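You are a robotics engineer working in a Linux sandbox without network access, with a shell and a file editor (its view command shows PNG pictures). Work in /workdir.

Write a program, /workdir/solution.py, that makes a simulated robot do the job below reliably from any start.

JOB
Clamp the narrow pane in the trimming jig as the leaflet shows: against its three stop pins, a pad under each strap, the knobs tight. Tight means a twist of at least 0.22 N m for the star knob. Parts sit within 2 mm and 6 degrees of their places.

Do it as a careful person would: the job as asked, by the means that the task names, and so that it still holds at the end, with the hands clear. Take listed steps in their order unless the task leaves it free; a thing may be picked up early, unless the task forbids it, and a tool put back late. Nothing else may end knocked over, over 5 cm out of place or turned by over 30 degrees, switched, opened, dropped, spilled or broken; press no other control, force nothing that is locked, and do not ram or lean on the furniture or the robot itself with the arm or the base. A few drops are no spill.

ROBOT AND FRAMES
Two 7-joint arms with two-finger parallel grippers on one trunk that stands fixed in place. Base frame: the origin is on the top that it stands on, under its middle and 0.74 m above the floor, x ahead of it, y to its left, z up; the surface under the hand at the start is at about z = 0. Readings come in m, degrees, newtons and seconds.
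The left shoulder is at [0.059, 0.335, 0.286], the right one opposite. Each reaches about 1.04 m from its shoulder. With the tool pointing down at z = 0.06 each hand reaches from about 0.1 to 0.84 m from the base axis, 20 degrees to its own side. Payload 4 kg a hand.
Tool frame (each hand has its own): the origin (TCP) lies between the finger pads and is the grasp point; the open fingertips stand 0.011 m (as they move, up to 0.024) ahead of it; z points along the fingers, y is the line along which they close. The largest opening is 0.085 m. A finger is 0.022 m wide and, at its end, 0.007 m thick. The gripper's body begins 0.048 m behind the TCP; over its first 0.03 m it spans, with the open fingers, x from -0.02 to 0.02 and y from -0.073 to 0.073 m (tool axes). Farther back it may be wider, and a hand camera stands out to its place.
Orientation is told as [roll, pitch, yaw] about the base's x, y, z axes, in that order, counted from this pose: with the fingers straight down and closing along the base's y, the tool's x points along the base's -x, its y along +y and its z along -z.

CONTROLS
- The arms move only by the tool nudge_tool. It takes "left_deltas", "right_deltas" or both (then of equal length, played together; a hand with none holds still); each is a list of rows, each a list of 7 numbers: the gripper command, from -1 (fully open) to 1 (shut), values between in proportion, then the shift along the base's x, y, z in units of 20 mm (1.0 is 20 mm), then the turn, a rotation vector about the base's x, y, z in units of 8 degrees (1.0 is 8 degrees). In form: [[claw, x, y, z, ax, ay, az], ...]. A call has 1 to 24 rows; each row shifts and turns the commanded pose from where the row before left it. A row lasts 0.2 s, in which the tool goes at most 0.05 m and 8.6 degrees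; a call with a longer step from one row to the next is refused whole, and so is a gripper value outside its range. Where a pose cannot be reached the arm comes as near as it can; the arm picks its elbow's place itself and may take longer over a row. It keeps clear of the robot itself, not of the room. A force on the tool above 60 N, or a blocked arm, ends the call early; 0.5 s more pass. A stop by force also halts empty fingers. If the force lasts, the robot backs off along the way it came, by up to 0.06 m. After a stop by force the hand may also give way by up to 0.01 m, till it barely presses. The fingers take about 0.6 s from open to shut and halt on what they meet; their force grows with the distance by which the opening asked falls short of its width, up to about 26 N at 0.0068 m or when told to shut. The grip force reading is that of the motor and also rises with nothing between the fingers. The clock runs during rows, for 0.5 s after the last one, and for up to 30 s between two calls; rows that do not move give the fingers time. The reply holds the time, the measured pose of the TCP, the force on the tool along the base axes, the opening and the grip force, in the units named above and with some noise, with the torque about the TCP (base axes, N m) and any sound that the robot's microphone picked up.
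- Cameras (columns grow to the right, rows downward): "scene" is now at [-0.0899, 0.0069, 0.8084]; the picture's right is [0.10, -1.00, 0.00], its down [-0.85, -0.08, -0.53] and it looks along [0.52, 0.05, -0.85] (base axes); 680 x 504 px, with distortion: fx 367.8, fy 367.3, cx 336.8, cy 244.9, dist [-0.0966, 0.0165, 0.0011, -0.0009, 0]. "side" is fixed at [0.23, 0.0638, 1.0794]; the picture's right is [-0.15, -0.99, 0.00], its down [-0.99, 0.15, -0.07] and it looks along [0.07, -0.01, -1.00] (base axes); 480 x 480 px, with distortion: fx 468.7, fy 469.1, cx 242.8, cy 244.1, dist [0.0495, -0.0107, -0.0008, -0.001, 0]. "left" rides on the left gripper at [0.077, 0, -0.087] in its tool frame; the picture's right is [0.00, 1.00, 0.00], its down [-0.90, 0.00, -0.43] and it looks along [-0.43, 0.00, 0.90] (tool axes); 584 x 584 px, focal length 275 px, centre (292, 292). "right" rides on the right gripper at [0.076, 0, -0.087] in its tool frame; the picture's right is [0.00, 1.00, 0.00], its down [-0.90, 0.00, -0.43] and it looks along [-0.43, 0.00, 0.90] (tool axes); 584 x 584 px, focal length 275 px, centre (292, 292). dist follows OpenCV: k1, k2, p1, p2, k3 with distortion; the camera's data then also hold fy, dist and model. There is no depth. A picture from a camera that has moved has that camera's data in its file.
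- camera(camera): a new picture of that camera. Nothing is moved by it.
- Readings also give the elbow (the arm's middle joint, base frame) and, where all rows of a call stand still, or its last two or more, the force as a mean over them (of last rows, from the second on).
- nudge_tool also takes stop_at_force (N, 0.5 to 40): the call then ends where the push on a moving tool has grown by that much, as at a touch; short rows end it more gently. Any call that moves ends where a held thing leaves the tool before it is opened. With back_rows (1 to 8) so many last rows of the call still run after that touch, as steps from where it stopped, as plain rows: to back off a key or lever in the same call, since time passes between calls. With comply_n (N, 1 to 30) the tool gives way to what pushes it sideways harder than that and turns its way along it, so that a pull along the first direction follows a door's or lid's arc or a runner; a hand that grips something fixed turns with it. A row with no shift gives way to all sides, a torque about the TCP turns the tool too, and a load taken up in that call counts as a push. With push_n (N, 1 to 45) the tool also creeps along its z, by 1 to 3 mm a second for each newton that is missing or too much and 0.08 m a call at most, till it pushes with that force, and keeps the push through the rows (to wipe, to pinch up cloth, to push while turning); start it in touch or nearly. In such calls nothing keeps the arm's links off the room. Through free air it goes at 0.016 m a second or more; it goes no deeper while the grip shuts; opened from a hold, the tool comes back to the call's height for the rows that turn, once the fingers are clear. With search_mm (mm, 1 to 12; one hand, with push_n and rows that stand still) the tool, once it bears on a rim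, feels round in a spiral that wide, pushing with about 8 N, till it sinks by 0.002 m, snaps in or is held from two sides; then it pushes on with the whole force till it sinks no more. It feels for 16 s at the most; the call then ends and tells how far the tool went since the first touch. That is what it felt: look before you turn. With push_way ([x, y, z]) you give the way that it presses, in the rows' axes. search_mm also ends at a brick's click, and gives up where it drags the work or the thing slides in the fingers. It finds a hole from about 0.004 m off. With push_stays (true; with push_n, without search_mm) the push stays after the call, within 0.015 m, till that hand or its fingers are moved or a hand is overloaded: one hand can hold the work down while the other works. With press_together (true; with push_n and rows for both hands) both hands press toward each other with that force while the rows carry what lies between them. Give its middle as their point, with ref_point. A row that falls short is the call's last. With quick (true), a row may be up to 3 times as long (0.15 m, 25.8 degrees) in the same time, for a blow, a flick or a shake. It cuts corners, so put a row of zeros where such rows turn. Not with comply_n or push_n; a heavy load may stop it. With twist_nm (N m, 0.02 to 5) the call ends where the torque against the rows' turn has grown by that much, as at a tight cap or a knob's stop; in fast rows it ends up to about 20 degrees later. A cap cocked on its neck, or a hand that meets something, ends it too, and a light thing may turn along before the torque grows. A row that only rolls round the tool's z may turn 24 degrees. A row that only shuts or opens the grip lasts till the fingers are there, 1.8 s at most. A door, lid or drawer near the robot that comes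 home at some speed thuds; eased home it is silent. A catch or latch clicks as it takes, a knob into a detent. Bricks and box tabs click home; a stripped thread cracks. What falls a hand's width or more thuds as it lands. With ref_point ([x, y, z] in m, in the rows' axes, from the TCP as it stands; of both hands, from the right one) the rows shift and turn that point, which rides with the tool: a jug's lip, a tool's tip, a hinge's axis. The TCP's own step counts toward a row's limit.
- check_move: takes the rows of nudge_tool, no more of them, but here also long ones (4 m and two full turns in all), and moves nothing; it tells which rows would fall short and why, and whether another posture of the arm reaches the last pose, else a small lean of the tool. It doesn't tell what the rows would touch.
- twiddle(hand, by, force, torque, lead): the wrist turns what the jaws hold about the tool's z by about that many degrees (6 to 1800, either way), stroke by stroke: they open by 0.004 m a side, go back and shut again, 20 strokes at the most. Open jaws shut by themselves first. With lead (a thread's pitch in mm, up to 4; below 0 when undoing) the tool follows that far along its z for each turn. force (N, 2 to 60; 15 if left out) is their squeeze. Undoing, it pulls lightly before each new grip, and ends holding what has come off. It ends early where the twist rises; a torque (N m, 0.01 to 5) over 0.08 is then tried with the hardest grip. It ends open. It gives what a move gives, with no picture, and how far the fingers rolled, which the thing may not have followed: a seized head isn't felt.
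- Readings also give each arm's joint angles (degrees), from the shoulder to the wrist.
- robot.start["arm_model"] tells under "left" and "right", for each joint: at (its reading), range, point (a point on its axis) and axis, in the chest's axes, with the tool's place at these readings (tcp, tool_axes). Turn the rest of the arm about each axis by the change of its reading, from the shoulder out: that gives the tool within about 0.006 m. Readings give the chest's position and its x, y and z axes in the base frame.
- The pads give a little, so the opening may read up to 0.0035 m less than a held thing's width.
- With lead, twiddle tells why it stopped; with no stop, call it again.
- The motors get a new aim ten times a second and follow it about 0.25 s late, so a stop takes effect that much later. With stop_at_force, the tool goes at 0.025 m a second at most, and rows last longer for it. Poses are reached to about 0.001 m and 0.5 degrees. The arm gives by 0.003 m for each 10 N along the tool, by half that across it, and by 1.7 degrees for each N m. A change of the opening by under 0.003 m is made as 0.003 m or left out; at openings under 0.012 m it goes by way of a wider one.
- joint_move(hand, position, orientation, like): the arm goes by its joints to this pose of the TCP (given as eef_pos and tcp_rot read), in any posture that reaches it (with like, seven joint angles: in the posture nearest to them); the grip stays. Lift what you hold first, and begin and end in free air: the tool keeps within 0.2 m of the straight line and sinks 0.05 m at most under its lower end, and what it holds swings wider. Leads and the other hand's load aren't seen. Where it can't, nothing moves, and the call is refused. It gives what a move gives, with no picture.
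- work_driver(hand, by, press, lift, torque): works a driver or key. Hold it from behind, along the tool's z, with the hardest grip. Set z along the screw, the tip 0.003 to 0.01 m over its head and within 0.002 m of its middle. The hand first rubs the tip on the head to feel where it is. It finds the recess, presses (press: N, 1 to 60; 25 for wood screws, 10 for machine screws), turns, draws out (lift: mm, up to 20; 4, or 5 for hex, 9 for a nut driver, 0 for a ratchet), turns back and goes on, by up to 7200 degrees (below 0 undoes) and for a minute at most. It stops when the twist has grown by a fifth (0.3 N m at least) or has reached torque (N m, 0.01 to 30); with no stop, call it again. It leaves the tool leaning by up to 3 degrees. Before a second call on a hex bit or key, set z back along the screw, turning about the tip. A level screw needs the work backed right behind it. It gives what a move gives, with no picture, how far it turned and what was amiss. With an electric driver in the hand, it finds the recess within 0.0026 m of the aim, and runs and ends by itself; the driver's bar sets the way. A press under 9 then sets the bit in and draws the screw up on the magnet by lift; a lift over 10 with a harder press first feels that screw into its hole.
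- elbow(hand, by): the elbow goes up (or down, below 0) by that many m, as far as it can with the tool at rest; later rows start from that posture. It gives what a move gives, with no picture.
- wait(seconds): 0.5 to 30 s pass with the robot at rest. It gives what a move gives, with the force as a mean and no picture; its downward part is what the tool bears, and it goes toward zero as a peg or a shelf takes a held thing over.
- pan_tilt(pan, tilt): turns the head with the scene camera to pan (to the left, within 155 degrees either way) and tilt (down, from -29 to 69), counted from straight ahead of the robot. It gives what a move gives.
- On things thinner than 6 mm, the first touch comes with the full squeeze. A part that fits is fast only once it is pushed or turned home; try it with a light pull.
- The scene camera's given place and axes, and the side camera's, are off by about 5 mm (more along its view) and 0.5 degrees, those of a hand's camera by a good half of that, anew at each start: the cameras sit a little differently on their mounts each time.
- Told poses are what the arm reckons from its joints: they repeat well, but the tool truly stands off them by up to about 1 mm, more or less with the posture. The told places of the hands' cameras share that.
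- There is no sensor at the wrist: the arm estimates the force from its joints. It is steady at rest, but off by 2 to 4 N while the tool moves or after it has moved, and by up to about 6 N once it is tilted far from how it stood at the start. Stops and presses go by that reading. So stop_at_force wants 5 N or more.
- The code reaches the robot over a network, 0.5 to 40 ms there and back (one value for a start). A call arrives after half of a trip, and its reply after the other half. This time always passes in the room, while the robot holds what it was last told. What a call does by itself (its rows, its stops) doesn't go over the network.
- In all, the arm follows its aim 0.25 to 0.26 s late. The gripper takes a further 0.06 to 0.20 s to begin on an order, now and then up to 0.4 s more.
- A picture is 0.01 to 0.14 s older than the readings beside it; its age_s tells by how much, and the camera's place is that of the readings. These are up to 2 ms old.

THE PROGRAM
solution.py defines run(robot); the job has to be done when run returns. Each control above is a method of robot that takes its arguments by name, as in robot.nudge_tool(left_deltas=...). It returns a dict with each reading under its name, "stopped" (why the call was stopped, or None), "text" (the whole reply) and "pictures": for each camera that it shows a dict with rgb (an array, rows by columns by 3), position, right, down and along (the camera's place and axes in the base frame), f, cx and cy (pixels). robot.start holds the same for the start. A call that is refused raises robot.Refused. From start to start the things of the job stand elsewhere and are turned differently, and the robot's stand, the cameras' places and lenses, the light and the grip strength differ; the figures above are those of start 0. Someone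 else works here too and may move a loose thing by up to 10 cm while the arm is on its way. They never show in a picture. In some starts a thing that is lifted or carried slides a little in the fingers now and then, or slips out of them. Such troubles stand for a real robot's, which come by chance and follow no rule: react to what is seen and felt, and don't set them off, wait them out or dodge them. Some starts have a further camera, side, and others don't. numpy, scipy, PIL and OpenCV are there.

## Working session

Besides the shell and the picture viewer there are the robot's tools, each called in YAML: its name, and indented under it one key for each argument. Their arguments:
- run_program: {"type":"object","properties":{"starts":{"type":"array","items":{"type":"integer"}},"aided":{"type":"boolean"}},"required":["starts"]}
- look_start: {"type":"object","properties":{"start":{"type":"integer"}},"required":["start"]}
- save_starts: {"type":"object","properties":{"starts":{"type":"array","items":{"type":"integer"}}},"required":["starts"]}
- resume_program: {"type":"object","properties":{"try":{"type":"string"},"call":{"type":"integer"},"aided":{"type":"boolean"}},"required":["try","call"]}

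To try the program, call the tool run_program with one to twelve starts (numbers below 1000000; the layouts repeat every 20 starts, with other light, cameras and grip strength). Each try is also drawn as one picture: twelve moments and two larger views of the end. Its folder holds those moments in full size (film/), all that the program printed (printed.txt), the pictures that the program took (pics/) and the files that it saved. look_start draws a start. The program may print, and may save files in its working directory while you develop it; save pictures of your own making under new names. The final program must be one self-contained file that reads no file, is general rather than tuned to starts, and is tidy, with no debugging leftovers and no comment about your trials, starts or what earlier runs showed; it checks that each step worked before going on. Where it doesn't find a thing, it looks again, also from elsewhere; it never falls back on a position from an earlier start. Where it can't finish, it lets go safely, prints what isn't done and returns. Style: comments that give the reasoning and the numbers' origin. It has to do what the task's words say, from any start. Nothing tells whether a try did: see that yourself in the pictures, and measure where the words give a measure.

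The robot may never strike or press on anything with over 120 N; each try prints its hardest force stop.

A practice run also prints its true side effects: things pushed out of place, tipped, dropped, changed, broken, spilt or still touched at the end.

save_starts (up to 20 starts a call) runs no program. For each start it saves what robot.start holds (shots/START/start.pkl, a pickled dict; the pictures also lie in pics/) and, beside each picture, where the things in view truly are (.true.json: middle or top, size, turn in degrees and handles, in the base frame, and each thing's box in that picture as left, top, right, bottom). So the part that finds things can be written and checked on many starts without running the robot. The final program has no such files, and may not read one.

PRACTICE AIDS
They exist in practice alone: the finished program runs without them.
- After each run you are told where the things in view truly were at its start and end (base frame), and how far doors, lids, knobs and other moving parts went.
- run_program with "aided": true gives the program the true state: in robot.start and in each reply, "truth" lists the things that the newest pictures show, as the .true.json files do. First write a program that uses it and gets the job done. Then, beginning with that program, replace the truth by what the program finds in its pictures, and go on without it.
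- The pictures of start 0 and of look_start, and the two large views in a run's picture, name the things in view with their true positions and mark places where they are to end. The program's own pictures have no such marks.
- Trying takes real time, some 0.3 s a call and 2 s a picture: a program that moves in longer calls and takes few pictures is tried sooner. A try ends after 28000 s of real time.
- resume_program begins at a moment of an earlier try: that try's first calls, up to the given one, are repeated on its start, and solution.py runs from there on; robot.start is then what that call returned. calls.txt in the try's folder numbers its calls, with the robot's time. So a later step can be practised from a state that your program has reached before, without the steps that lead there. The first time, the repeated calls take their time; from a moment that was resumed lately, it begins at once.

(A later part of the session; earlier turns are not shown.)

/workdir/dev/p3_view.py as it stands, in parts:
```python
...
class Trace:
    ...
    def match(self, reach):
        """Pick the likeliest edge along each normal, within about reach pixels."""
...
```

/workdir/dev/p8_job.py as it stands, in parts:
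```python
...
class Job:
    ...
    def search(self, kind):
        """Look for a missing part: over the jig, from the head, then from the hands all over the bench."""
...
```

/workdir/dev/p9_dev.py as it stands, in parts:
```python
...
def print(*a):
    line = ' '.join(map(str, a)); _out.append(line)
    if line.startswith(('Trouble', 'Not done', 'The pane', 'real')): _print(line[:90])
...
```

```bash
cd /workdir; for s in 27 33 29 30 31 32 34 35 38 39 44 56; do echo "== $s grip $(grep -o "grip_force[^,]*" runs/017_start$s/trail.txt | awk -F'[ :]+' '{print $NF}' | sort -n | tail -1)"; grep -E "twiddle|judge (left|right) pad|^== .*(pad|strap|knob|None)" runs/017_start$s/dev.txt | sed -e 's/the twist at the wrist rose to the torque asked for/ASKED/' -e 's/it turns too hard, or the strokes slip, at about/SLIP/' | awk '/twiddle/{match($0,/stopped.: [^,]*/); a=substr($0,RSTART+10,RLENGTH-10); match($0,/rolled.: [0-9.]*/); b=substr($0,RSTART+9,RLENGTH-9); match($0,/strokes.: [0-9]*/); printf "   tw %s %s %s\n",a,b,substr($0,RSTART+10,RLENGTH-10); next}{print}' | grep -v "None 864" | cut -c1-80 | tr -s ' ' | tr '\n' '|' | sed 's/judge //g; s/== /\n  /g'; echo; done
```

```text
== 27 grip 20.6

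  left pad t=280| left pad [0. 0.7 0. ] -0.0 q0.93 off 0.37 |
  right pad t=362| left pad [0.2 0.4 0. ] -0.2 q0.91 off 0.21 | right pad [ 0.1 -0.4 0. ] -179.3 q0.96 off 0.20 |
  left strap t=407| left pad [0. 0.6 0. ] -0.4 q0.93 off 0.32 | right pad [-0.3 -0.3 0. ] -179.8 q0.97 off 0.21 |
  right strap t=463| left pad [-0. 0.8 0. ] -0.1 q0.93 off 0.41 | right pad [-0.1 -0.1 0. ] -179.4 q0.82 off 0.10 |
  left star knob t=516| left pad [-0. 0.6 0. ] -0.2 q0.93 off 0.29 | right pad [-0.2 -0.3 0. ] -178.7 q0.87 off 0.22 |
  left star knob t=557| tw 'SLIP 0.35 N m' 430.0 4| tw None 830.0 5| tw None 830.0 5|
  right star knob t=931| left pad [0.2 0.2 0. ] -0.5 q0.93 off 0.15 | right pad [ 0. -0.3 0. ] -179.5 q0.96 off 0.15 |
  right star knob t=990| tw 'SLIP 0.32 N m' 464.0 5| tw None 800.0 5| tw None 800.0 5|
  None t=1388| left pad [0.2 0.5 0. ] 0.2 q0.93 off 0.26 | right pad [ 0.7 -0.5 0. ] -179.3 q0.93 off 0.42 |
== 33 grip 24.4

  left pad t=251|
  left pad t=281|
  left pad t=286| left pad [-0.8 0.1 0. ] 180.0 q0.94 off 0.39 |
  right pad t=345| left pad [-0.7 0.5 0. ] -180.0 q0.96 off 0.45 | right pad [ 0.1 -0.2 0. ] 179.6 q0.93 off 0.11 |
  left strap t=404| left pad [-1.1 0.5 0. ] 180.0 q0.91 off 0.61 | right pad [-0.3 -0.4 0. ] 179.7 q0.97 off 0.24 |
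  right strap t=460| left pad [-1. 0.6 0. ] 179.9 q0.92 off 0.59 | right pad [-0. -0.3 0. ] 179.7 q0.93 off 0.15 |
  left star knob t=502| left pad [-0.5 0.7 0. ] -179.8 q0.93 off 0.43 | right pad [ 0.1 -0.3 0. ] 179.0 q0.92 off 0.17 |
  left star knob t=548| tw 'SLIP 0.38 N m' 450.0 4| tw None 850.0 5| tw None 739.0 8|
  right star knob t=946| left pad [-0.6 0.3 0. ] -180.0 q0.93 off 0.32 | right pad [ 0.2 -0.3 0. ] 179.7 q0.97 off 0.17 |
  right star knob t=981| tw 'ASKED' 496.0 5| tw None 850.0 5| tw None 850.0 5|
  None t=1371| left pad [-0.5 0.1 0. ] -179.9 q0.95 off 0.26 | right pad [ 0.8 -0.8 0. ] 179.7 q0.89 off 0.56 |
== 29 grip 25.7

  left pad t=309| left pad [ 0.1 -0.1 0. ] 0.5 q0.93 off 0.09 |
  right pad t=364| left pad [0.3 0.3 0. ] 0.8 q0.86 off 0.22 | right pad [ 0. -0.3 0. ] 0.3 q0.94 off 0.13 |
  left strap t=446| left pad [-0.2 0.2 0. ] 0.0 q0.89 off 0.14 | right pad [-0.2 -0.4 0. ] -0.1 q0.89 off 0.24 |
  right strap t=532| left pad [0.2 0.2 0. ] 1.2 q0.88 off 0.20 | right pad [ 0. -0.4 0. ] 0.1 q0.84 off 0.18 |
  left star knob t=593| left pad [-0. 0.1 0. ] -0.1 q0.77 off 0.03 | right pad [-0.3 -0.4 0. ] 1.1 q0.83 off 0.25 |
  left star knob t=626| tw 'ASKED' 432.0 4| tw None 831.0 6| tw 'ASKED' 1.0 2|
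  right star knob t=945| left pad [ 0.5 -0.2 0. ] 0.7 q0.91 off 0.25 | right pad [-0.2 -0.5 0. ] 0.0 q0.97 off 0.27 |
  right star knob t=1003| tw 'ASKED' 452.0 5| tw None 800.0 6| tw 'ASKED' 1.0 2|
  None t=1323| left pad [ 1.2 -0.3 0. ] 1.0 q0.95 off 0.62 | right pad [ 0.6 -0.7 0. ] 0.5 q0.96 off 0.45 |
== 30 grip 22.9

  left pad t=288| left pad [-0.8 1. 0. ] -0.2 q0.89 off 0.62 NOT GOOD|
  left pad t=354| left pad [-0.5 0.8 0. ] 0.6 q0.83 off 0.48 |
  right pad t=359| left pad [-0.7 1.1 0. ] -0.2 q0.83 off 0.66 | right pad [0.2 0.2 0. ] 179.9 q0.84 off 0.16 |
  left strap t=408| left pad [-1.2 0.9 0. ] -0.2 q0.87 off 0.75 | right pad [0.1 0.2 0. ] 179.8 q0.91 off 0.09 |
  right strap t=456| left pad [-1.1 1. 0. ] 0.5 q0.89 off 0.77 | right pad [-0.3 0.2 0. ] 179.4 q0.83 off 0.18 |
  left star knob t=505| left pad [-1.2 1. 0. ] 0.5 q0.86 off 0.77 | right pad [-0.1 0.3 0. ] 179.4 q0.80 off 0.15 |
  left star knob t=550| tw 'SLIP 0.32 N m' 636.0 8| tw None 810.0 5| tw None 810.0 5|
  right star knob t=967| left pad [-0.1 0.5 0. ] 0.3 q0.88 off 0.24 | right pad [0.1 0.2 0. ] 179.8 q0.95 off 0.12 |
  right star knob t=1015| tw 'SLIP 0.35 N m' 487.0 6| tw None 549.0 7| tw None 840.0 5|
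  None t=1415| left pad [0.7 0.5 0. ] 0.0 q0.94 off 0.43 | right pad [ 0.8 -0. 0. ] -179.9 q0.87 off 0.42 |
== 31 grip 25.5

  left pad t=323| left pad [ 0.7 -0.5 0. ] -179.8 q0.97 off 0.45 |
  right pad t=380| left pad [ 0.7 -0.1 0. ] -179.8 q0.85 off 0.36 | right pad [ 0.4 -0.6 0. ] 0.4 q0.90 off 0.37 |
  left strap t=441| left pad [-0.2 -0.2 0. ] 180.0 q0.72 off 0.16 | right pad [ 0.3 -0.9 0. ] 0.8 q0.73 off 0.50 |
  right strap t=500|
  right strap t=529| right pad [ 0.1 -0.3 0. ] -0.2 q0.89 off 0.17 |
  right strap t=534|
  right strap t=547|
  right strap t=552|
  right strap t=614| left pad [ 0.2 -0. 0. ] -179.2 q0.89 off 0.14 | right pad [ 0. -0.8 0. ] -0.2 q0.92 off 0.39 |
  left star knob t=661| left pad [ 0.1 -0.1 0. ] -179.6 q0.87 off 0.09 | right pad [ 0. -1. 0.] -0.3 q0.86 off 0.50 |
  left star knob t=704| tw 'ASKED' 456.0 5| tw None 775.0 6| tw None 810.0 5|
  right star knob t=1099| left pad [ 1. -0.6 0. ] -179.7 q0.88 off 0.57 | right pad [-0. -0.9 0. ] -0.5 q0.92 off 0.44 |
  right star knob t=1147| tw 'ASKED' 498.0 5| tw None 840.0 5| tw 'ASKED' 745.0 6|
  None t=1549| left pad [ 2. -0.7 0. ] 179.9 q0.90 off 1.04 NOT GOOD| right pad [-0.9 -1.2 0. ] -0.3 q0.71 off 0.74 | left pad [ 1.8 -0.7 0. ] -179.9 q0.94 off 0.96 NOT GOOD| right pad [ 0.9 -1.2 0. ] -0.5 q0.90 off 0.75 | left pad [ 1.7 -0.6 0. ] -179.3 q0.91 off 0.92 | right pad [ 1. -1.4 0. ] 0.2 q0.89 off 0.87 |
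== 32 grip 29.5

  left pad t=269| left pad [-0. 1.1 0. ] -0.1 q0.91 off 0.57 NOT GOOD|
  left pad t=331| left pad [0.2 0.9 0. ] 0.6 q0.91 off 0.47 |
  right pad t=336| left pad [0.2 1.4 0. ] -0.1 q0.86 off 0.69 | right pad [ 0.1 -0.1 0. ] -0.2 q0.94 off 0.07 |
  left strap t=391| left pad [0. 1. 0.] -0.0 q0.89 off 0.49 | right pad [ 0.2 -0.5 0. ] 0.2 q0.89 off 0.29 |
  right strap t=436| left pad [0.1 1.2 0. ] 0.3 q0.90 off 0.58 | right pad [ 0.2 -0.3 0. ] 0.1 q0.87 off 0.19 |
  left star knob t=469| left pad [-0.2 0.7 0. ] 0.2 q0.89 off 0.38 | right pad [-0.1 -0.4 0. ] -0.3 q0.88 off 0.19 |
  left star knob t=515| tw 'ASKED' 462.0 5| tw 'ASKED' 17.0 2|
  right star knob t=747| left pad [-0.1 0.9 0. ] 0.8 q0.95 off 0.45 | right pad [-0.1 0. 0. ] 0.1 q0.94 off 0.05 |
  right star knob t=796| tw 'ASKED' 442.0 4| tw 'ASKED' 301.0 5|
  None t=1062| left pad [0.4 0.9 0. ] 0.1 q0.93 off 0.50 | right pad [ 0.4 -0.5 0. ] -0.1 q0.87 off 0.33 |
== 34 grip 36.5

  left pad t=290| left pad [ 0.2 -0.4 0. ] 0.3 q0.96 off 0.23 |
  right pad t=351| left pad [ 0.1 -0. 0. ] 0.1 q0.94 off 0.06 | right pad [ 0.8 -0.2 0. ] -1.0 q0.95 off 0.40 |
  left strap t=402| left pad [-0.3 -0.6 0. ] 0.6 q0.95 off 0.33 | right pad [ 0.5 -0.5 0. ] -0.9 q0.95 off 0.37 |
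  right strap t=454| left pad [ 0.1 -0.3 0. ] 0.7 q0.85 off 0.18 | right pad [-0.2 -0.3 0. ] -1.5 q0.71 off 0.24 |
  left star knob t=497| left pad [-0. -0.5 0. ] 0.0 q0.93 off 0.24 | right pad [ 0.3 -0.4 0. ] -1.0 q0.94 off 0.28 |
  left star knob t=541| tw 'ASKED' 462.0 5| tw 'ASKED' 1.0 2|
  right star knob t=773| left pad [-0.1 -0.6 0. ] -0.1 q0.83 off 0.30 | right pad [ 0.3 -0.5 0. ] -1.4 q0.85 off 0.27 |
  right star knob t=821| tw 'ASKED' 442.0 4| tw 'ASKED' 1.0 2|
  None t=1043| left pad [ 0.1 -0.5 0. ] 0.5 q0.86 off 0.27 | right pad [ 0.9 -0.2 0. ] -1.1 q0.73 off 0.46 |
== 35 grip 28.6

  left pad t=342| left pad [-0.2 0.5 0. ] 180.0 q0.94 off 0.26 |
  right pad t=384| left pad [-0.2 0.5 0. ] -179.5 q0.87 off 0.27 | right pad [-0.8 -1.1 0. ] -180.0 q0.93 off 0.68 NOT GOOD|
  right pad t=447| left pad [0.1 0.9 0. ] -179.3 q0.86 off 0.47 | right pad [-0.3 -0.8 0. ] -179.3 q0.89 off 0.43 |
  left strap t=460| left pad [-0.4 0.7 0. ] 179.9 q0.91 off 0.42 | right pad [-1. -1.1 0. ] 179.9 q0.95 off 0.73 |
  right strap t=513| left pad [-0.1 1. 0. ] -179.9 q0.90 off 0.50 | right pad [-1.2 -0.9 0. ] -179.1 q0.75 off 0.74 |
  left star knob t=553| left pad [-0.4 0.7 0. ] -179.8 q0.86 off 0.40 | right pad [-1.2 -0.9 0. ] 179.9 q0.90 off 0.75 |
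  left star knob t=593| tw 'ASKED' 442.0 5| tw 'ASKED' 12.0 2|
  right star knob t=826| left pad [-0.2 0.7 0. ] -179.2 q0.92 off 0.38 | right pad [-0.6 -1. 0. ] 177.7 q0.83 off 0.58 |
  right star knob t=881| tw 'ASKED' 443.0 5| tw None 790.0 5| tw 'ASKED' 19.0 2|
  None t=1196| left pad [0.5 0.9 0. ] -179.5 q0.87 off 0.50 | right pad [-0.2 -1. 0. ] 179.7 q0.85 off 0.51 |
== 38 grip 39.6

  left pad t=376| left pad [-0. -0.3 0. ] 179.8 q0.90 off 0.13 |
  right pad t=437| left pad [-0.1 0.2 0. ] 179.8 q0.90 off 0.11 | right pad [-0.1 0.4 0. ] 0.2 q0.93 off 0.20 |
  left strap t=482| left pad [-0.5 -0.1 0. ] 179.5 q0.94 off 0.24 | right pad [-0.3 -0. 0. ] 0.2 q0.95 off 0.17 |
  right strap t=524| left pad [-0.2 0.1 0. ] 179.5 q0.90 off 0.13 | right pad [-0.5 0.1 0. ] -0.3 q0.93 off 0.24 |
  left star knob t=566| left pad [-0.5 -0.5 0. ] 179.3 q0.94 off 0.37 | right pad [-0.5 -0. 0. ] -0.3 q0.94 off 0.24 |
  left star knob t=614| tw 'ASKED' 462.0 5| tw 'ASKED' 11.0 2|
  right star knob t=845| left pad [-0.3 -0. 0. ] 180.0 q0.94 off 0.14 | right pad [-0.5 0.1 0. ] -0.1 q0.93 off 0.27 |
  right star knob t=889| tw 'ASKED' 462.0 5| tw 'ASKED' 1.0 2|
  None t=1117| left pad [ 0. -0.1 0. ] 179.9 q0.90 off 0.05 | right pad [0.1 0.1 0. ] 0.1 q0.94 off 0.08 |
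== 39 grip 28.5

  left pad t=270| left pad [ 0.2 -0.1 0. ] 179.4 q0.94 off 0.12 |
  right pad t=316| left pad [ 0.2 -0.1 0. ] 179.3 q0.91 off 0.14 | right pad [0.1 0. 0. ] -179.9 q0.94 off 0.05 |
  left strap t=359| left pad [0.3 0.1 0. ] 179.1 q0.84 off 0.17 | right pad [0.1 0.2 0. ] -180.0 q0.86 off 0.11 |
  right strap t=425| left pad [0.3 0.2 0. ] 179.6 q0.87 off 0.19 | right pad [0.3 0.3 0. ] -179.8 q0.93 off 0.19 |
  left star knob t=461| left pad [0.2 0.1 0. ] 178.9 q0.85 off 0.18 | right pad [-0.1 0.2 0. ] -179.7 q0.85 off 0.12 |
  left star knob t=500| tw 'ASKED' 452.0 5| tw 'ASKED' 1.0 2|
  right star knob t=732| left pad [ 0.4 -0.1 0. ] 179.3 q0.90 off 0.19 | right pad [0.1 0.4 0. ] -179.8 q0.95 off 0.21 |
  right star knob t=773| tw 'ASKED' 451.0 4| tw 'ASKED' 1.0 2|
  None t=1002| left pad [ 0.3 -0. 0. ] 179.1 q0.93 off 0.16 | right pad [0.2 0.3 0. ] 179.7 q0.87 off 0.17 |
== 44 grip 44.7

  left pad t=331| left pad [-0.2 0.6 0. ] 179.9 q0.97 off 0.30 |
  right pad t=376| left pad [-0.3 0.9 0. ] 179.9 q0.89 off 0.47 | right pad [ 0.4 -0.5 0. ] 179.7 q0.93 off 0.31 |
  left strap t=442| left pad [-0.6 0.9 0. ] -179.8 q0.91 off 0.55 | right pad [ 0.3 -0.6 0. ] 179.7 q0.94 off 0.32 |
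  right strap t=481| left pad [-0.4 1. 0. ] -179.6 q0.91 off 0.54 | right pad [-0.1 -0.4 0. ] 179.7 q0.91 off 0.22 |
  left star knob t=531| left pad [-0.6 0.6 0. ] -179.0 q0.86 off 0.42 | right pad [ 0. -0.6 0. ] 179.5 q0.91 off 0.31 |
  left star knob t=575| tw 'ASKED' 463.0 5| tw 'ASKED' 1.0 2|
  right star knob t=801| left pad [-0.4 0.9 0. ] -179.8 q0.93 off 0.47 | right pad [ 0. -0.2 0. ] -179.9 q0.93 off 0.12 |
  right star knob t=833| tw 'ASKED' 453.0 5| tw 'ASKED' 8.0 2|
  None t=1064| left pad [0.1 0.8 0. ] -179.7 q0.86 off 0.39 | right pad [ 0.4 -0.4 0. ] -180.0 q0.88 off 0.31 |
== 56 grip 45.3

  left pad t=311| left pad [0.1 0. 0. ] -180.0 q0.96 off 0.06 |
  right pad t=377| left pad [0.3 0.2 0. ] 179.5 q0.87 off 0.17 | right pad [-0.1 0.7 0. ] -179.7 q0.96 off 0.33 |
  left strap t=413| left pad [-0.4 -0.4 0. ] 179.8 q0.93 off 0.26 | right pad [-0.3 0.1 0. ] 179.6 q0.96 off 0.14 |
  right strap t=476|
  right strap t=536| left pad [ 0. -0.1 0. ] -179.8 q0.92 off 0.06 | right pad [-0.6 0.2 0. ] 179.9 q0.91 off 0.32 |
  left star knob t=592| left pad [-0.4 -0.7 0. ] 179.3 q0.91 off 0.38 | right pad [-0.5 0.2 0. ] 179.2 q0.92 off 0.28 |
  left star knob t=645| tw 'ASKED' 431.0 4| tw 'ASKED' 1.0 2|
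  right star knob t=869|
  right star knob t=919| left pad [-0.1 -0.2 0. ] -179.8 q0.93 off 0.12 | right pad [-0.3 0.6 0. ] 179.8 q0.93 off 0.36 |
  right star knob t=923| left pad [ 0.1 -0.2 0. ] 179.9 q0.91 off 0.13 | right pad [-0.5 0.4 0. ] -179.9 q0.95 off 0.32 |
  right star knob t=985| tw 'ASKED' 452.0 5| tw 'ASKED' 0.0 2|
  None t=1212| left pad [ 0.1 -0.3 0. ] -179.7 q0.92 off 0.16 | right pad [-0. 0.3 0. ] 179.9 q0.90 off 0.17 |
```

```bash
cd /workdir; for s in 27 33; do echo "== $s"; grep -E "twiddle|judge (left|right) pad|judge pane|^== .*(knob|None)" runs/013_start$s/dev.txt | awk '/twiddle/{n++; next}{if(n)printf "[%d tw] ",n; n=0; print}' | tr -s ' ' | tail -n +12 | cut -c1-90 | head -90; done
```

```text
== 27
 judge right pad [-0.8 0.9 0. ] 180.0 q0.74 off 0.61 
== left star knob t=495
 judge pane [-0.6 0.8 -0. ] -0.2 q0.88 off 0.00 
 judge left pad [ 0.2 -0.2 0. ] -0.3 q0.80 off 0.13 
 judge right pad [-0. 0.8 0. ] -179.8 q0.89 off 0.39 
== left star knob t=534
[12 tw] == left star knob t=1023
 judge pane [-0.5 0.5 -0. ] -0.2 q0.93 off 0.00 
 judge left pad [ 0.1 -0.7 0. ] -0.2 q0.95 off 0.35 
 judge right pad [0.3 0.7 0. ] -179.9 q0.92 off 0.40 
== left star knob t=1027
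[12 tw] == left star knob t=1440
 judge pane [-0.5 0.6 -0. ] -0.2 q0.88 off 0.00 
 judge left pad [ 0.1 -1. 0. ] -0.1 q0.88 off 0.50 
 judge right pad [0.1 0.8 0. ] -179.4 q0.94 off 0.38 
== left star knob t=1444
[12 tw] == left star knob t=1875
 judge pane [-0.4 0.6 -0. ] -0.2 q0.88 off 0.04 
 judge left pad [ 0.1 -1.1 0. ] 0.1 q0.91 off 0.56 
 judge right pad [0.2 0.7 0. ] -179.6 q0.95 off 0.37 
== left star knob t=1879
[12 tw] == left star knob t=2268
 judge pane [-0.3 0.6 -0. ] -0.2 q0.88 off 0.07 
 judge left pad [ 0.1 -1.2 0. ] 0.1 q0.90 off 0.62 
 judge right pad [0.3 0.7 0. ] -179.8 q0.95 off 0.39 
== left star knob t=2272
[12 tw] == left star knob t=2654
 judge pane [-0.2 0.6 -0. ] -0.2 q0.88 off 0.12 
 judge left pad [ 0.1 -1.2 0. ] -0.2 q0.90 off 0.60 
 judge right pad [0.4 0.7 0. ] -179.7 q0.97 off 0.41 
== left star knob t=2658
[12 tw] == left star knob t=3058
 judge pane [-0.1 0.6 -0. ] -0.2 q0.89 off 0.18 
 judge left pad [ 0.3 -1.3 0. ] 0.2 q0.91 off 0.66 
 judge right pad [0.5 0.7 0. ] -179.5 q0.95 off 0.43 
== left star knob t=3062
[12 tw] == left star knob t=3465
 judge pane [-0.1 0.4 -0. ] -0.3 q0.94 off 0.25 
 judge left pad [ 0.3 -1.2 0. ] 0.3 q0.97 off 0.64 
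 judge right pad [0.6 0.7 0. ] -180.0 q0.92 off 0.45 
== left star knob t=3469
[12 tw] == left star knob t=3876
 judge pane [-0. 0.6 -0. ] -0.3 q0.88 off 0.28 
 judge left pad [ 0.3 -1.3 0. ] 0.5 q0.92 off 0.66 
 judge right pad [0.7 0.7 0. ] -179.7 q0.93 off 0.49 
== left star knob t=3880
[12 tw] == left star knob t=4284
 judge pane [ 0. 0.5 -0. ] -0.3 q0.90 off 0.31 
 judge left pad [ 0.4 -1.4 0. ] 0.1 q0.91 off 0.72 
 judge right pad [0.7 0.8 0. ] -179.7 q0.95 off 0.52 
== left star knob t=4288
[12 tw] == left star knob t=4698
 judge pane [ 0.2 0.6 -0. ] -0.3 q0.89 off 0.38 
 judge left pad [ 0.4 -1.5 0. ] -0.0 q0.90 off 0.77 
 judge right pad [0.9 0.7 0. ] 179.9 q0.94 off 0.58 
== left star knob t=4702
[12 tw] == left star knob t=5090
 judge pane [ 0.2 0.6 -0. ] -0.4 q0.89 off 0.43 
 judge left pad [ 0.5 -1.5 0. ] 0.4 q0.90 off 0.76 
 judge right pad [0.9 0.8 0. ] -179.8 q0.94 off 0.58 
== left star knob t=5094
[12 tw] == left star knob t=5500
 judge pane [ 0.3 0.6 -0. ] -0.4 q0.90 off 0.48 
 judge left pad [ 0.5 -1.4 0. ] -0.3 q0.90 off 0.73 
 judge right pad [1. 0.7 0. ] -179.9 q0.96 off 0.62 
== left star knob t=5504
[12 tw] == left star knob t=5888
 judge pane [ 0.4 0.5 -0. ] -0.5 q0.91 off 0.53 
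 judge left pad [ 0.6 -1.4 0. ] 0.1 q0.93 off 0.77 
 judge right pad [1. 0.8 0. ] 179.9 q0.93 off 0.64 
== left star knob t=5892
[12 tw] == left star knob t=6285
 judge pane [ 0.5 0.6 -0. ] -0.5 q0.90 off 0.61 
 judge left pad [ 0.7 -1.4 0. ] 0.2 q0.89 off 0.77 
 judge right pad [1.2 0.8 0. ] -180.0 q0.94 off 0.71 
== left star knob t=6289
[12 tw] == left star knob t=6720
 judge pane [ 0.6 0.6 -0. ] -0.5 q0.90 off 0.67 
 judge left pad [ 0.7 -1.4 0. ] -0.2 q0.91 off 0.77 
 judge right pad [1.2 0.8 0. ] -179.8 q0.92 off 0.74 
== left star knob t=6724
[12 tw] == left star knob t=7116
 judge pane [ 0.7 0.4 -0. ] -0.5 q0.85 off 0.72 
 judge left pad [ 0.6 -1.5 0. ] -0.1 q0.94 off 0.80 
 judge right pad [1.4 0.9 0. ] 179.7 q0.98 off 0.81 
== left star knob t=7120
[12 tw] == left star knob t=7538
 judge pane [ 0.8 0.6 -0. ] -0.5 q0.89 off 0.78 
 judge left pad [ 0.7 -1.5 0. ] -0.6 q0.90 off 0.85 
 judge right pad [1.4 0.8 0. ] -179.9 q0.94 off 0.82 
== 33
 judge pane [ 0.1 0.3 -0. ] 0.5 q0.80 off 0.41 
 judge left pad [-1.3 0.1 0. ] -180.0 q0.93 off 0.63 
 judge right pad [-0.9 -0.1 0. ] 179.3 q0.94 off 0.45 
== left star knob t=453
 judge pane [ 0.1 0.5 -0. ] 0.2 q0.90 off 0.28 
 judge left pad [-1.1 -0.1 0. ] -180.0 q0.94 off 0.57 
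 judge right pad [-0.6 -0.2 0. ] 179.1 q0.95 off 0.32 
== left star knob t=501
[12 tw] == left star knob t=991
 judge pane [ 0.1 0.3 -0. ] 0.2 q0.89 off 0.30 
 judge left pad [-1.1 -0.6 0. ] -179.7 q0.93 off 0.63 
 judge right pad [-0.6 -0.3 0. ] 180.0 q0.91 off 0.35 
== left star knob t=995
[12 tw] == left star knob t=1372
 judge pane [ 0.2 0.3 -0. ] 0.2 q0.91 off 0.33 
 judge left pad [-1. -1. 0.] -179.5 q0.94 off 0.71 
 judge right pad [-0.5 -0.4 0. ] 179.9 q0.92 off 0.32 
== left star knob t=1376
[12 tw] == left star knob t=1797
 judge pane [ 0.2 0.3 -0. ] 0.2 q0.91 off 0.34 
 judge left pad [-1. -1.1 0. ] -179.9 q0.91 off 0.76 
 judge right pad [-0.5 -0.3 0. ] -179.9 q0.91 off 0.31 
== left star knob t=1801
[12 tw] == left star knob t=2201
 judge pane [ 0.3 0.3 -0. ] 0.1 q0.90 off 0.37 
 judge left pad [-0.9 -1.2 0. ] -179.8 q0.91 off 0.74 
 judge right pad [-0.4 -0.3 0. ] 179.9 q0.92 off 0.26 
== left star knob t=2204
[12 tw] == left star knob t=2589
 judge pane [ 0.4 0.3 -0. ] 0.1 q0.90 off 0.37 
 judge left pad [-1. -1.1 0. ] -179.9 q0.93 off 0.75 
 judge right pad [-0.3 -0.3 0. ] 180.0 q0.91 off 0.22 
== left star knob t=2593
[12 tw] == left star knob t=2983
 judge pane [ 0.4 0.3 -0. ] 0.1 q0.90 off 0.41 
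 judge left pad [-0.8 -1. 0. ] -179.7 q0.90 off 0.67 
 judge right pad [-0.2 -0.3 0. ] 179.9 q0.91 off 0.17 
== left star knob t=2987
[12 tw] == left star knob t=3369
 judge pane [ 0.5 0.3 -0. ] 0.1 q0.90 off 0.43 
 judge left pad [-0.8 -1. 0. ] -179.7 q0.92 off 0.65 
 judge right pad [-0.2 -0.3 0. ] 179.9 q0.89 off 0.16 
== left star knob t=3373
[12 tw] == left star knob t=3765
 judge pane [ 0.6 0.2 -0. ] 0.0 q0.90 off 0.46 
 judge left pad [-0.8 -1.1 0. ] -179.6 q0.90 off 0.67 
 judge right pad [-0.1 -0.3 0. ] -179.9 q0.88 off 0.17 
== left star knob t=3769
[12 tw] == left star knob t=4146
 judge pane [ 0.7 0.3 -0. ] 0.0 q0.91 off 0.50 
 judge left pad [-0.7 -1.1 0. ] -179.8 q0.94 off 0.64 
 judge right pad [ 0.1 -0.3 0. ] 179.7 q0.92 off 0.14 
== left star knob t=4150
[12 tw] == left star knob t=4546
 judge pane [ 0.9 0.2 -0. ] 0.0 q0.94 off 0.59 
 judge left pad [-0.5 -1. 0. ] -180.0 q0.95 off 0.55 
 judge right pad [ 0.5 -0.2 0. ] 179.3 q0.86 off 0.26 
== left star knob t=4550
[12 tw] == left star knob t=4927
 judge pane [ 0.8 0.3 -0. ] -0.1 q0.90 off 0.59 
 judge left pad [-0.7 -1. 0. ] 179.9 q0.91 off 0.62 
 judge right pad [ 0.2 -0.2 0. ] 179.6 q0.92 off 0.11 
== left star knob t=4931
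[12 tw] == left star knob t=5298
 judge pane [ 0.9 0.3 -0. ] -0.1 q0.90 off 0.62 
 judge left pad [-0.6 -1. 0. ] -179.6 q0.92 off 0.56 
 judge right pad [ 0.1 -0.1 0. ] 180.0 q0.88 off 0.09 
== left star knob t=5302
[12 tw] == left star knob t=5709
 judge pane [ 1.1 0.3 -0. ] -0.1 q0.93 off 0.74 
 judge left pad [-0.5 -1. 0. ] 180.0 q0.96 off 0.57 
 judge right pad [ 0.4 -0.2 0. ] 179.5 q0.85 off 0.23 
== left star knob t=5713
[12 tw] == left star knob t=6105
 judge pane [ 1.1 0.3 -0. ] -0.2 q0.91 off 0.75 
 judge left pad [-0.5 -1. 0. ] -179.8 q0.93 off 0.57 
 judge right pad [ 0.3 -0.1 0. ] 179.8 q0.89 off 0.15 
== left star knob t=6109
[11 tw] == right star knob t=6471
 judge pane [ 1.3 0.4 -0. ] -0.2 q0.92 off 0.86 
 judge left pad [-0.4 -1. 0. ] -180.0 q0.90 off 0.53 
 judge right pad [ 0.8 -0. 0. ] 179.0 q0.97 off 0.38 
== right star knob t=6508
[7 tw] == None t=6872
 judge pane [ 1.3 0.4 -0. ] -0.3 q0.73 off 0.90 
 judge left pad [-0.3 -0.9 0. ] 180.0 q0.97 off 0.47 
 judge right pad [ 1.1 -0.4 0. ] 178.8 q0.92 off 0.59 
```

View /workdir/runs/017_start31/film.png

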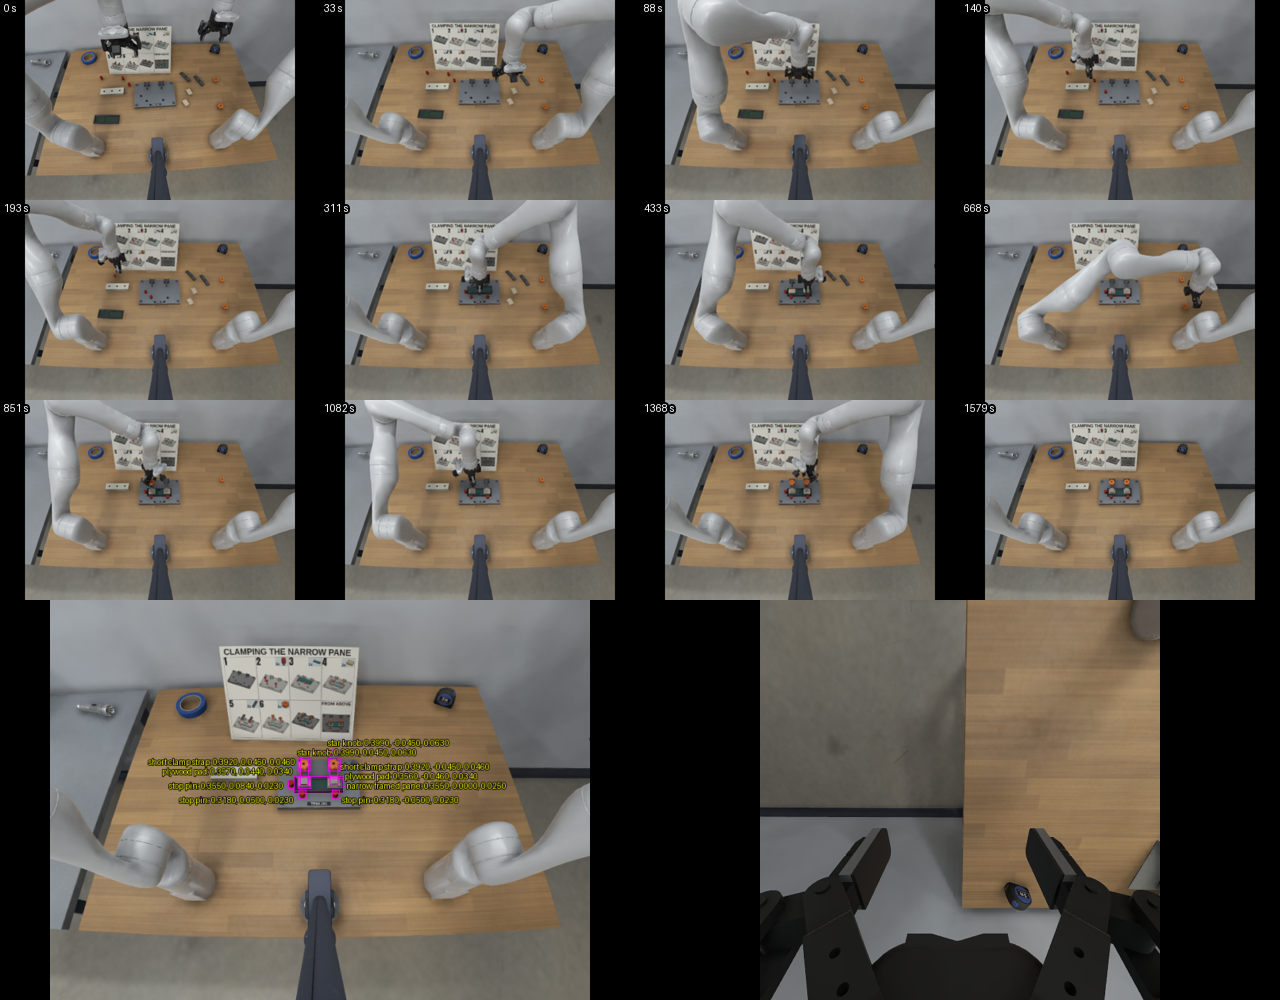

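```bash
cd /workdir; cat > dev/t_pads.py <<'EOF'
import re,glob,sys,numpy as np
for f in sorted(glob.glob('runs/01[37]_start*/dev.txt')+sum([glob.glob(a) for a in sys.argv[1:]],[])):
    L=open(f).read().split('\n'); puts=[]; cur={}; 
    for i,l in enumerate(L):
        if l.startswith('   pick pad'): pick=l
        if l.startswith('      two views'): two=l
        if l.startswith('   put pad in'):
            side=l.split()[3]; cur[side]=dict(l=l,pick=pick,j=[],loads=[],jig=None,settled=None); puts.append((side,cur[side])); last=cur[side]
        elif l.startswith('   put'): last=None
        elif puts and last is not None:
            if l.startswith('      load 0 0 0') and not last['settled']: last['loads'].append(re.search(r'\[.*?\]',l)[0])
            if l.startswith('      jig') and not last['settled']: last['jig']=re.search(r'\[.*?\]',l)[0]
            if l.startswith('      settled'): last['settled']=re.search(r'\[.*?\]',l)[0]
        m=re.match(r'\s+judge (left|right) pad \[(.*?)\]',l)
        if m and m[1] in cur and not cur[m[1]].get('end'): cur[m[1]]['j'].append(np.array(m[2].split(),float)[:2])
        if 'twiddle' in l:
            for c in cur.values(): c['end']=1
    for side,c in puts:
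        if c['j'] and c['settled']:
            p=c['pick'].split(']')[1].split()
            print(f[5:16],side[0],p[0][0],re.search(r'\[.*?\] lean \d+',c['l'])[0].replace('  ',' '),'jig',c['jig'],'load',c['loads'][-1],'set',c['settled'],'first',c['j'][0],'mean',np.mean(c['j'],0).round(1))
EOF
python3 dev/t_pads.py | tr -s ' '
```

```text
013_start20 l l [356. 144. 56.] lean 0 jig [-0.12 0.21 0.44] load [-0. -0.02 0.03] set [-0.2 0.15 1.24] first [0. 0.] mean [0. 0.1]
013_start20 r l [355. 54. 56.] lean 0 jig [0.29 0.19 0.27] load [-0. -0.01 0.04] set [0.09 0.11 1.01] first [0.2 0.4] mean [0.3 0.2]
013_start21 l l [305. 95. 56.] lean 0 jig [-0.19 -0.59 0.06] load [-0. -0. -0.17] set [0.27 0.21 1.03] first [-1. -1.2] mean [-1. -0.9]
013_start21 l l [304. 87. 56.] lean 0 jig [-0.05 -0.35 0.28] load [0. 0.34 0.03] set [-0.22 -0.14 1.45] first [-0.1 -0.4] mean [-0.3 -0.3]
013_start21 r r [310. 5. 56.] lean 33 jig [ 0.63 -0.17 -0.14] load [-0. 0.01 0.11] set [ 0.16 -0.21 3.1 ] first [ 0.9 -0.8] mean [ 0.6 -0.9]
013_start22 l l [354. 45. 56.] lean 0 jig [ 0.45 -0.16 -0.02] load [-0. 0.15 -0.36] set [0.15 0.31 1.34] first [ 0.2 -0.5] mean [ 0.2 -1. ]
013_start22 r l [355. -44. 56.] lean 0 jig [ 0.23 -0.39 0.14] load [-0. 0.07 -1.25] set [ 0.37 -0.21 0.36] first [ 0.5 -0.4] mean [ 0.4 -0.6]
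013_start23 l l [355. 44. 57.] lean 0 jig [0.19 0.17 0.35] load [-0. 0.02 0.16] set [0.55 0.54 0.93] first [0.8 0.2] mean [0.7 0.1]
013_start23 r l [355. -46. 57.] lean 0 jig [-0.06 0.09 0.39] load [-0. -0. -0.11] set [0.21 0.12 2.18] first [ 0.2 -0.4] mean [ 0.1 -0.4]
013_start24 l r [356. 45. 57.] lean 0 jig [-0.88 -0.69 0.14] load [-0. -0.01 -0.26] set [-0.11 0.05 0.6 ] first [-0.1 -0. ] mean [-0.2 0.5]
013_start24 r l [355. -45. 56.] lean 0 jig [-0.01 0.25 0.15] load [0. 0.05 0.05] set [ 0.26 -0.14 1.06] first [ 0.3 -0. ] mean [ 0.2 -0.4]
013_start25 l l [ 354. -105. 57.] lean 0 jig [0.48 0.1 0.06] load [0. 0.04 0.15] set [-0.6 -0.14 1.19] first [-0.6 0.4] mean [-0.9 0.3]
013_start25 r r [ 355. -195. 57.] lean 0 jig [ 0.72 -0.18 0.31] load [-0. -0.01 -0.16] set [-0.11 0.11 1.1 ] first [-0. -0.2] mean [-0.1 -0.2]
013_start26 l r [355. 145. 57.] lean 0 jig [-0.02 -0.45 0.31] load [-0. 0.04 0.06] set [0.02 0.07 1.24] first [ 0.1 -0.4] mean [-0.1 -0.2]
013_start26 r r [355. 64. 56.] lean 0 jig [-0.22 -0.36 0.53] load [-0. 0.06 -0.25] set [ 0.09 -0.04 1.28] first [ 0.3 -0.5] mean [-0.1 -0.6]
013_start27 l l [354. 44. 57.] lean 0 jig [ 0. -0.24 0.33] load [-0. 0.05 0.06] set [-0.04 0.07 0.58] first [ 0.1 -0. ] mean [ 0. -0.2]
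013_start27 r l [354. -34. 59.] lean 15 jig [0.15 0.01 0.51] load [ 0. 0.01 -0.07] set [-0.2 0.19 1.73] first [0.2 0.7] mean [-0.2 0.8]
013_start28 l r [ 305. -134. 57.] lean 45 jig [-0.26 0.19 0.28] load [ 0. 0.03 -0.03] set [-0.21 0. 1.51] first [-0.4 0.1] mean [-0.6 0.4]
013_start28 r r [ 305. -232. 60.] lean 29 jig [-0.11 0.29 -0.16] load [-0. 0.11 0.13] set [-0.16 0.06 1.08] first [-0.3 0.3] mean [-0.5 0.4]
013_start33 l r [ 305. -165. 57.] lean 0 jig [-0.76 -0.51 0.08] load [-0. -0.03 -0.22] set [ 0.11 -0.02 1.25] first [-1.1 -0.2] mean [-1.1 0. ]
013_start33 r l [ 305. -243. 60.] lean 15 jig [0.36 0.36 0.04] load [-0. -0.06 -0.11] set [0.38 0.36 1.13] first [-0.6 0. ] mean [-0.8 -0.2]
013_start36 l l [354. 36. 56.] lean 0 jig [0.16 0.09 0.32] load [ 0. -0.03 0. ] set [-0.12 -0.32 0.93] first [0.2 0.5] mean [-0.1 0.3]
013_start36 r l [355. -44. 56.] lean 0 jig [0.15 0.46 0.19] load [0. 0.02 0.15] set [ 0.03 -0.27 1.42] first [0.2 0.4] mean [0.1 0.1]
013_start37 l r [354. -57. 59.] lean 15 jig [ 0.79 -0. 0.19] load [ 0. -0.06 -0. ] set [-0.44 0.87 1.16] first [-0.1 0.3] mean [-0.2 0.4]
013_start37 r l [ 355. -146. 57.] lean 0 jig [-0.07 0.23 0.14] load [-0. 0.01 -1.18] set [-0.09 -0.02 1.46] first [0.2 0.3] mean [ 0.1 -0. ]
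017_start27 l l [354. 45. 57.] lean 0 jig [ 0.29 -0.07 0.09] load [ 0. 0.02 -0.04] set [-0.14 0.87 1.4 ] first [0. 0.7] mean [0. 0.6]
017_start27 r l [354. -34. 58.] lean 15 jig [-0.29 -0.06 -0.07] load [ 0. -0.08 -0.02] set [-0.27 -0.37 1.22] first [ 0.1 -0.4] mean [-0.1 -0.3]
017_start29 l r [355. 36. 56.] lean 0 jig [-0.97 -0.47 -0.01] load [-0. 0.03 -0.05] set [-0.08 0.01 1.27] first [ 0.1 -0.1] mean [0.1 0.1]
017_start29 r l [355. -45. 57.] lean 0 jig [0.13 0.16 0.05] load [-0. 0.01 -0.08] set [-0.29 0.04 1.71] first [ 0. -0.3] mean [-0.1 -0.4]
017_start30 l l [355. 36. 56.] lean 2 jig [-0.33 0.13 0.25] load [0. 0. 0.31] set [ 0.24 -0.11 1.74] first [-0.8 1. ] mean [-0.9 1. ]
017_start30 r l [355. -36. 56.] lean 0 jig [0.39 0.13 0.14] load [-0. -0.07 0.02] set [-0.1 0.24 0.51] first [0.2 0.2] mean [-0. 0.2]
017_start31 l r [355. 45. 57.] lean 0 jig [ 0.37 -0.59 -0.09] load [ 0. -0.01 0.04] set [0.72 0.02 1.08] first [ 0.7 -0.5] mean [ 0.3 -0.2]
017_start31 r l [355. -45. 58.] lean 0 jig [ 0.14 0.35 -0.03] load [-0. -0.03 0.09] set [0.17 0.23 1.16] first [ 0.4 -0.6] mean [ 0.2 -0.7]
017_start32 l l [355. 45. 56.] lean 0 jig [-0.21 0. 0.34] load [ 0. 0.13 -0.31] set [-0.08 0.12 1.1 ] first [-0. 1.1] mean [0. 1.]
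017_start32 r l [355. -45. 57.] lean 0 jig [0.02 0.17 0.17] load [-0. 0.02 -0.06] set [0.09 0.12 1.27] first [ 0.1 -0.1] mean [ 0.1 -0.3]
017_start33 l r [ 305. -144. 59.] lean 15 jig [-0.86 -0.63 0.49] load [0. 0.01 0.12] set [-0.93 -0.56 1.2 ] first [-0.8 0.1] mean [-0.8 0.5]
017_start33 r l [ 305. -243. 59.] lean 15 jig [-0.08 0.16 0.06] load [ 0. 0.04 -0.1 ] set [ 0.18 -0.17 0.78] first [ 0.1 -0.2] mean [-0. -0.3]
017_start34 l l [355. 45. 56.] lean 0 jig [ 0.01 -0.26 0.37] load [-0. -0.02 0.1 ] set [-0.04 0.06 0.91] first [ 0.2 -0.4] mean [ 0. -0.4]
017_start34 r l [355. -44. 57.] lean 0 jig [-0.16 0.03 0.3 ] load [ 0. 0.01 -0.14] set [ 0.59 -0.16 1.82] first [ 0.8 -0.2] mean [ 0.4 -0.4]
017_start35 l r [355. -55. 56.] lean 0 jig [ 0.27 -0.07 0.05] load [-0. -0.03 -0.19] set [-0.01 -0.15 0.89] first [-0.2 0.5] mean [-0.2 0.7]
017_start35 r l [ 355. -136. 57.] lean 0 jig [-0.32 -0.3 0.48] load [ 0. 0.07 -0.11] set [-0.75 -0.82 1.7 ] first [-0.8 -1.1] mean [-0.9 -1. ]
017_start38 l l [355. 145. 56.] lean 0 jig [ 0.07 -0.18 0.03] load [-0. -0.04 -0.1 ] set [0.03 0.26 1.25] first [-0. -0.3] mean [-0.3 -0.1]
017_start38 r l [355. 46. 56.] lean 0 jig [-0.33 0.2 -0.03] load [ 0. 0.01 -0.06] set [0.22 0.02 0.51] first [-0.1 0.4] mean [-0.4 0.1]
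017_start39 l l [ 355. -191. 60.] lean 30 jig [ 0.39 0.44 -0.1 ] load [-0. 0.27 0.19] set [-0.1 -0.02 0.94] first [ 0.2 -0.1] mean [0.2 0. ]
017_start39 r l [ 355. -286. 57.] lean 0 jig [-0.29 0.07 0.26] load [-0. -0.02 -0.76] set [ 0.29 -0.07 0.61] first [0.1 0. ] mean [0.1 0.2]
017_start44 l r [356. 45. 57.] lean 0 jig [-1.13 0.42 0.15] load [-0. -0.03 -0.04] set [-0.13 0.04 1.07] first [-0.2 0.6] mean [-0.4 0.8]
017_start44 r l [356. -37. 56.] lean 0 jig [ 0.03 -0.08 -0.07] load [-0. -0.09 -0.69] set [ 0.13 -0.21 1.43] first [ 0.4 -0.5] mean [ 0.2 -0.5]
017_start56 l l [355. 36. 57.] lean 0 jig [0.03 0.03 0.17] load [ 0. -0.03 0.15] set [ 0.18 -0.6 0.98] first [0.1 0. ] mean [-0.1 -0.2]
017_start56 r l [355. -45. 57.] lean 0 jig [ 0.08 0.12 -0.01] load [-0. -0.01 -0.14] set [ 0.07 -0.13 1.58] first [-0.1 0.7] mean [-0.4 0.3]
```

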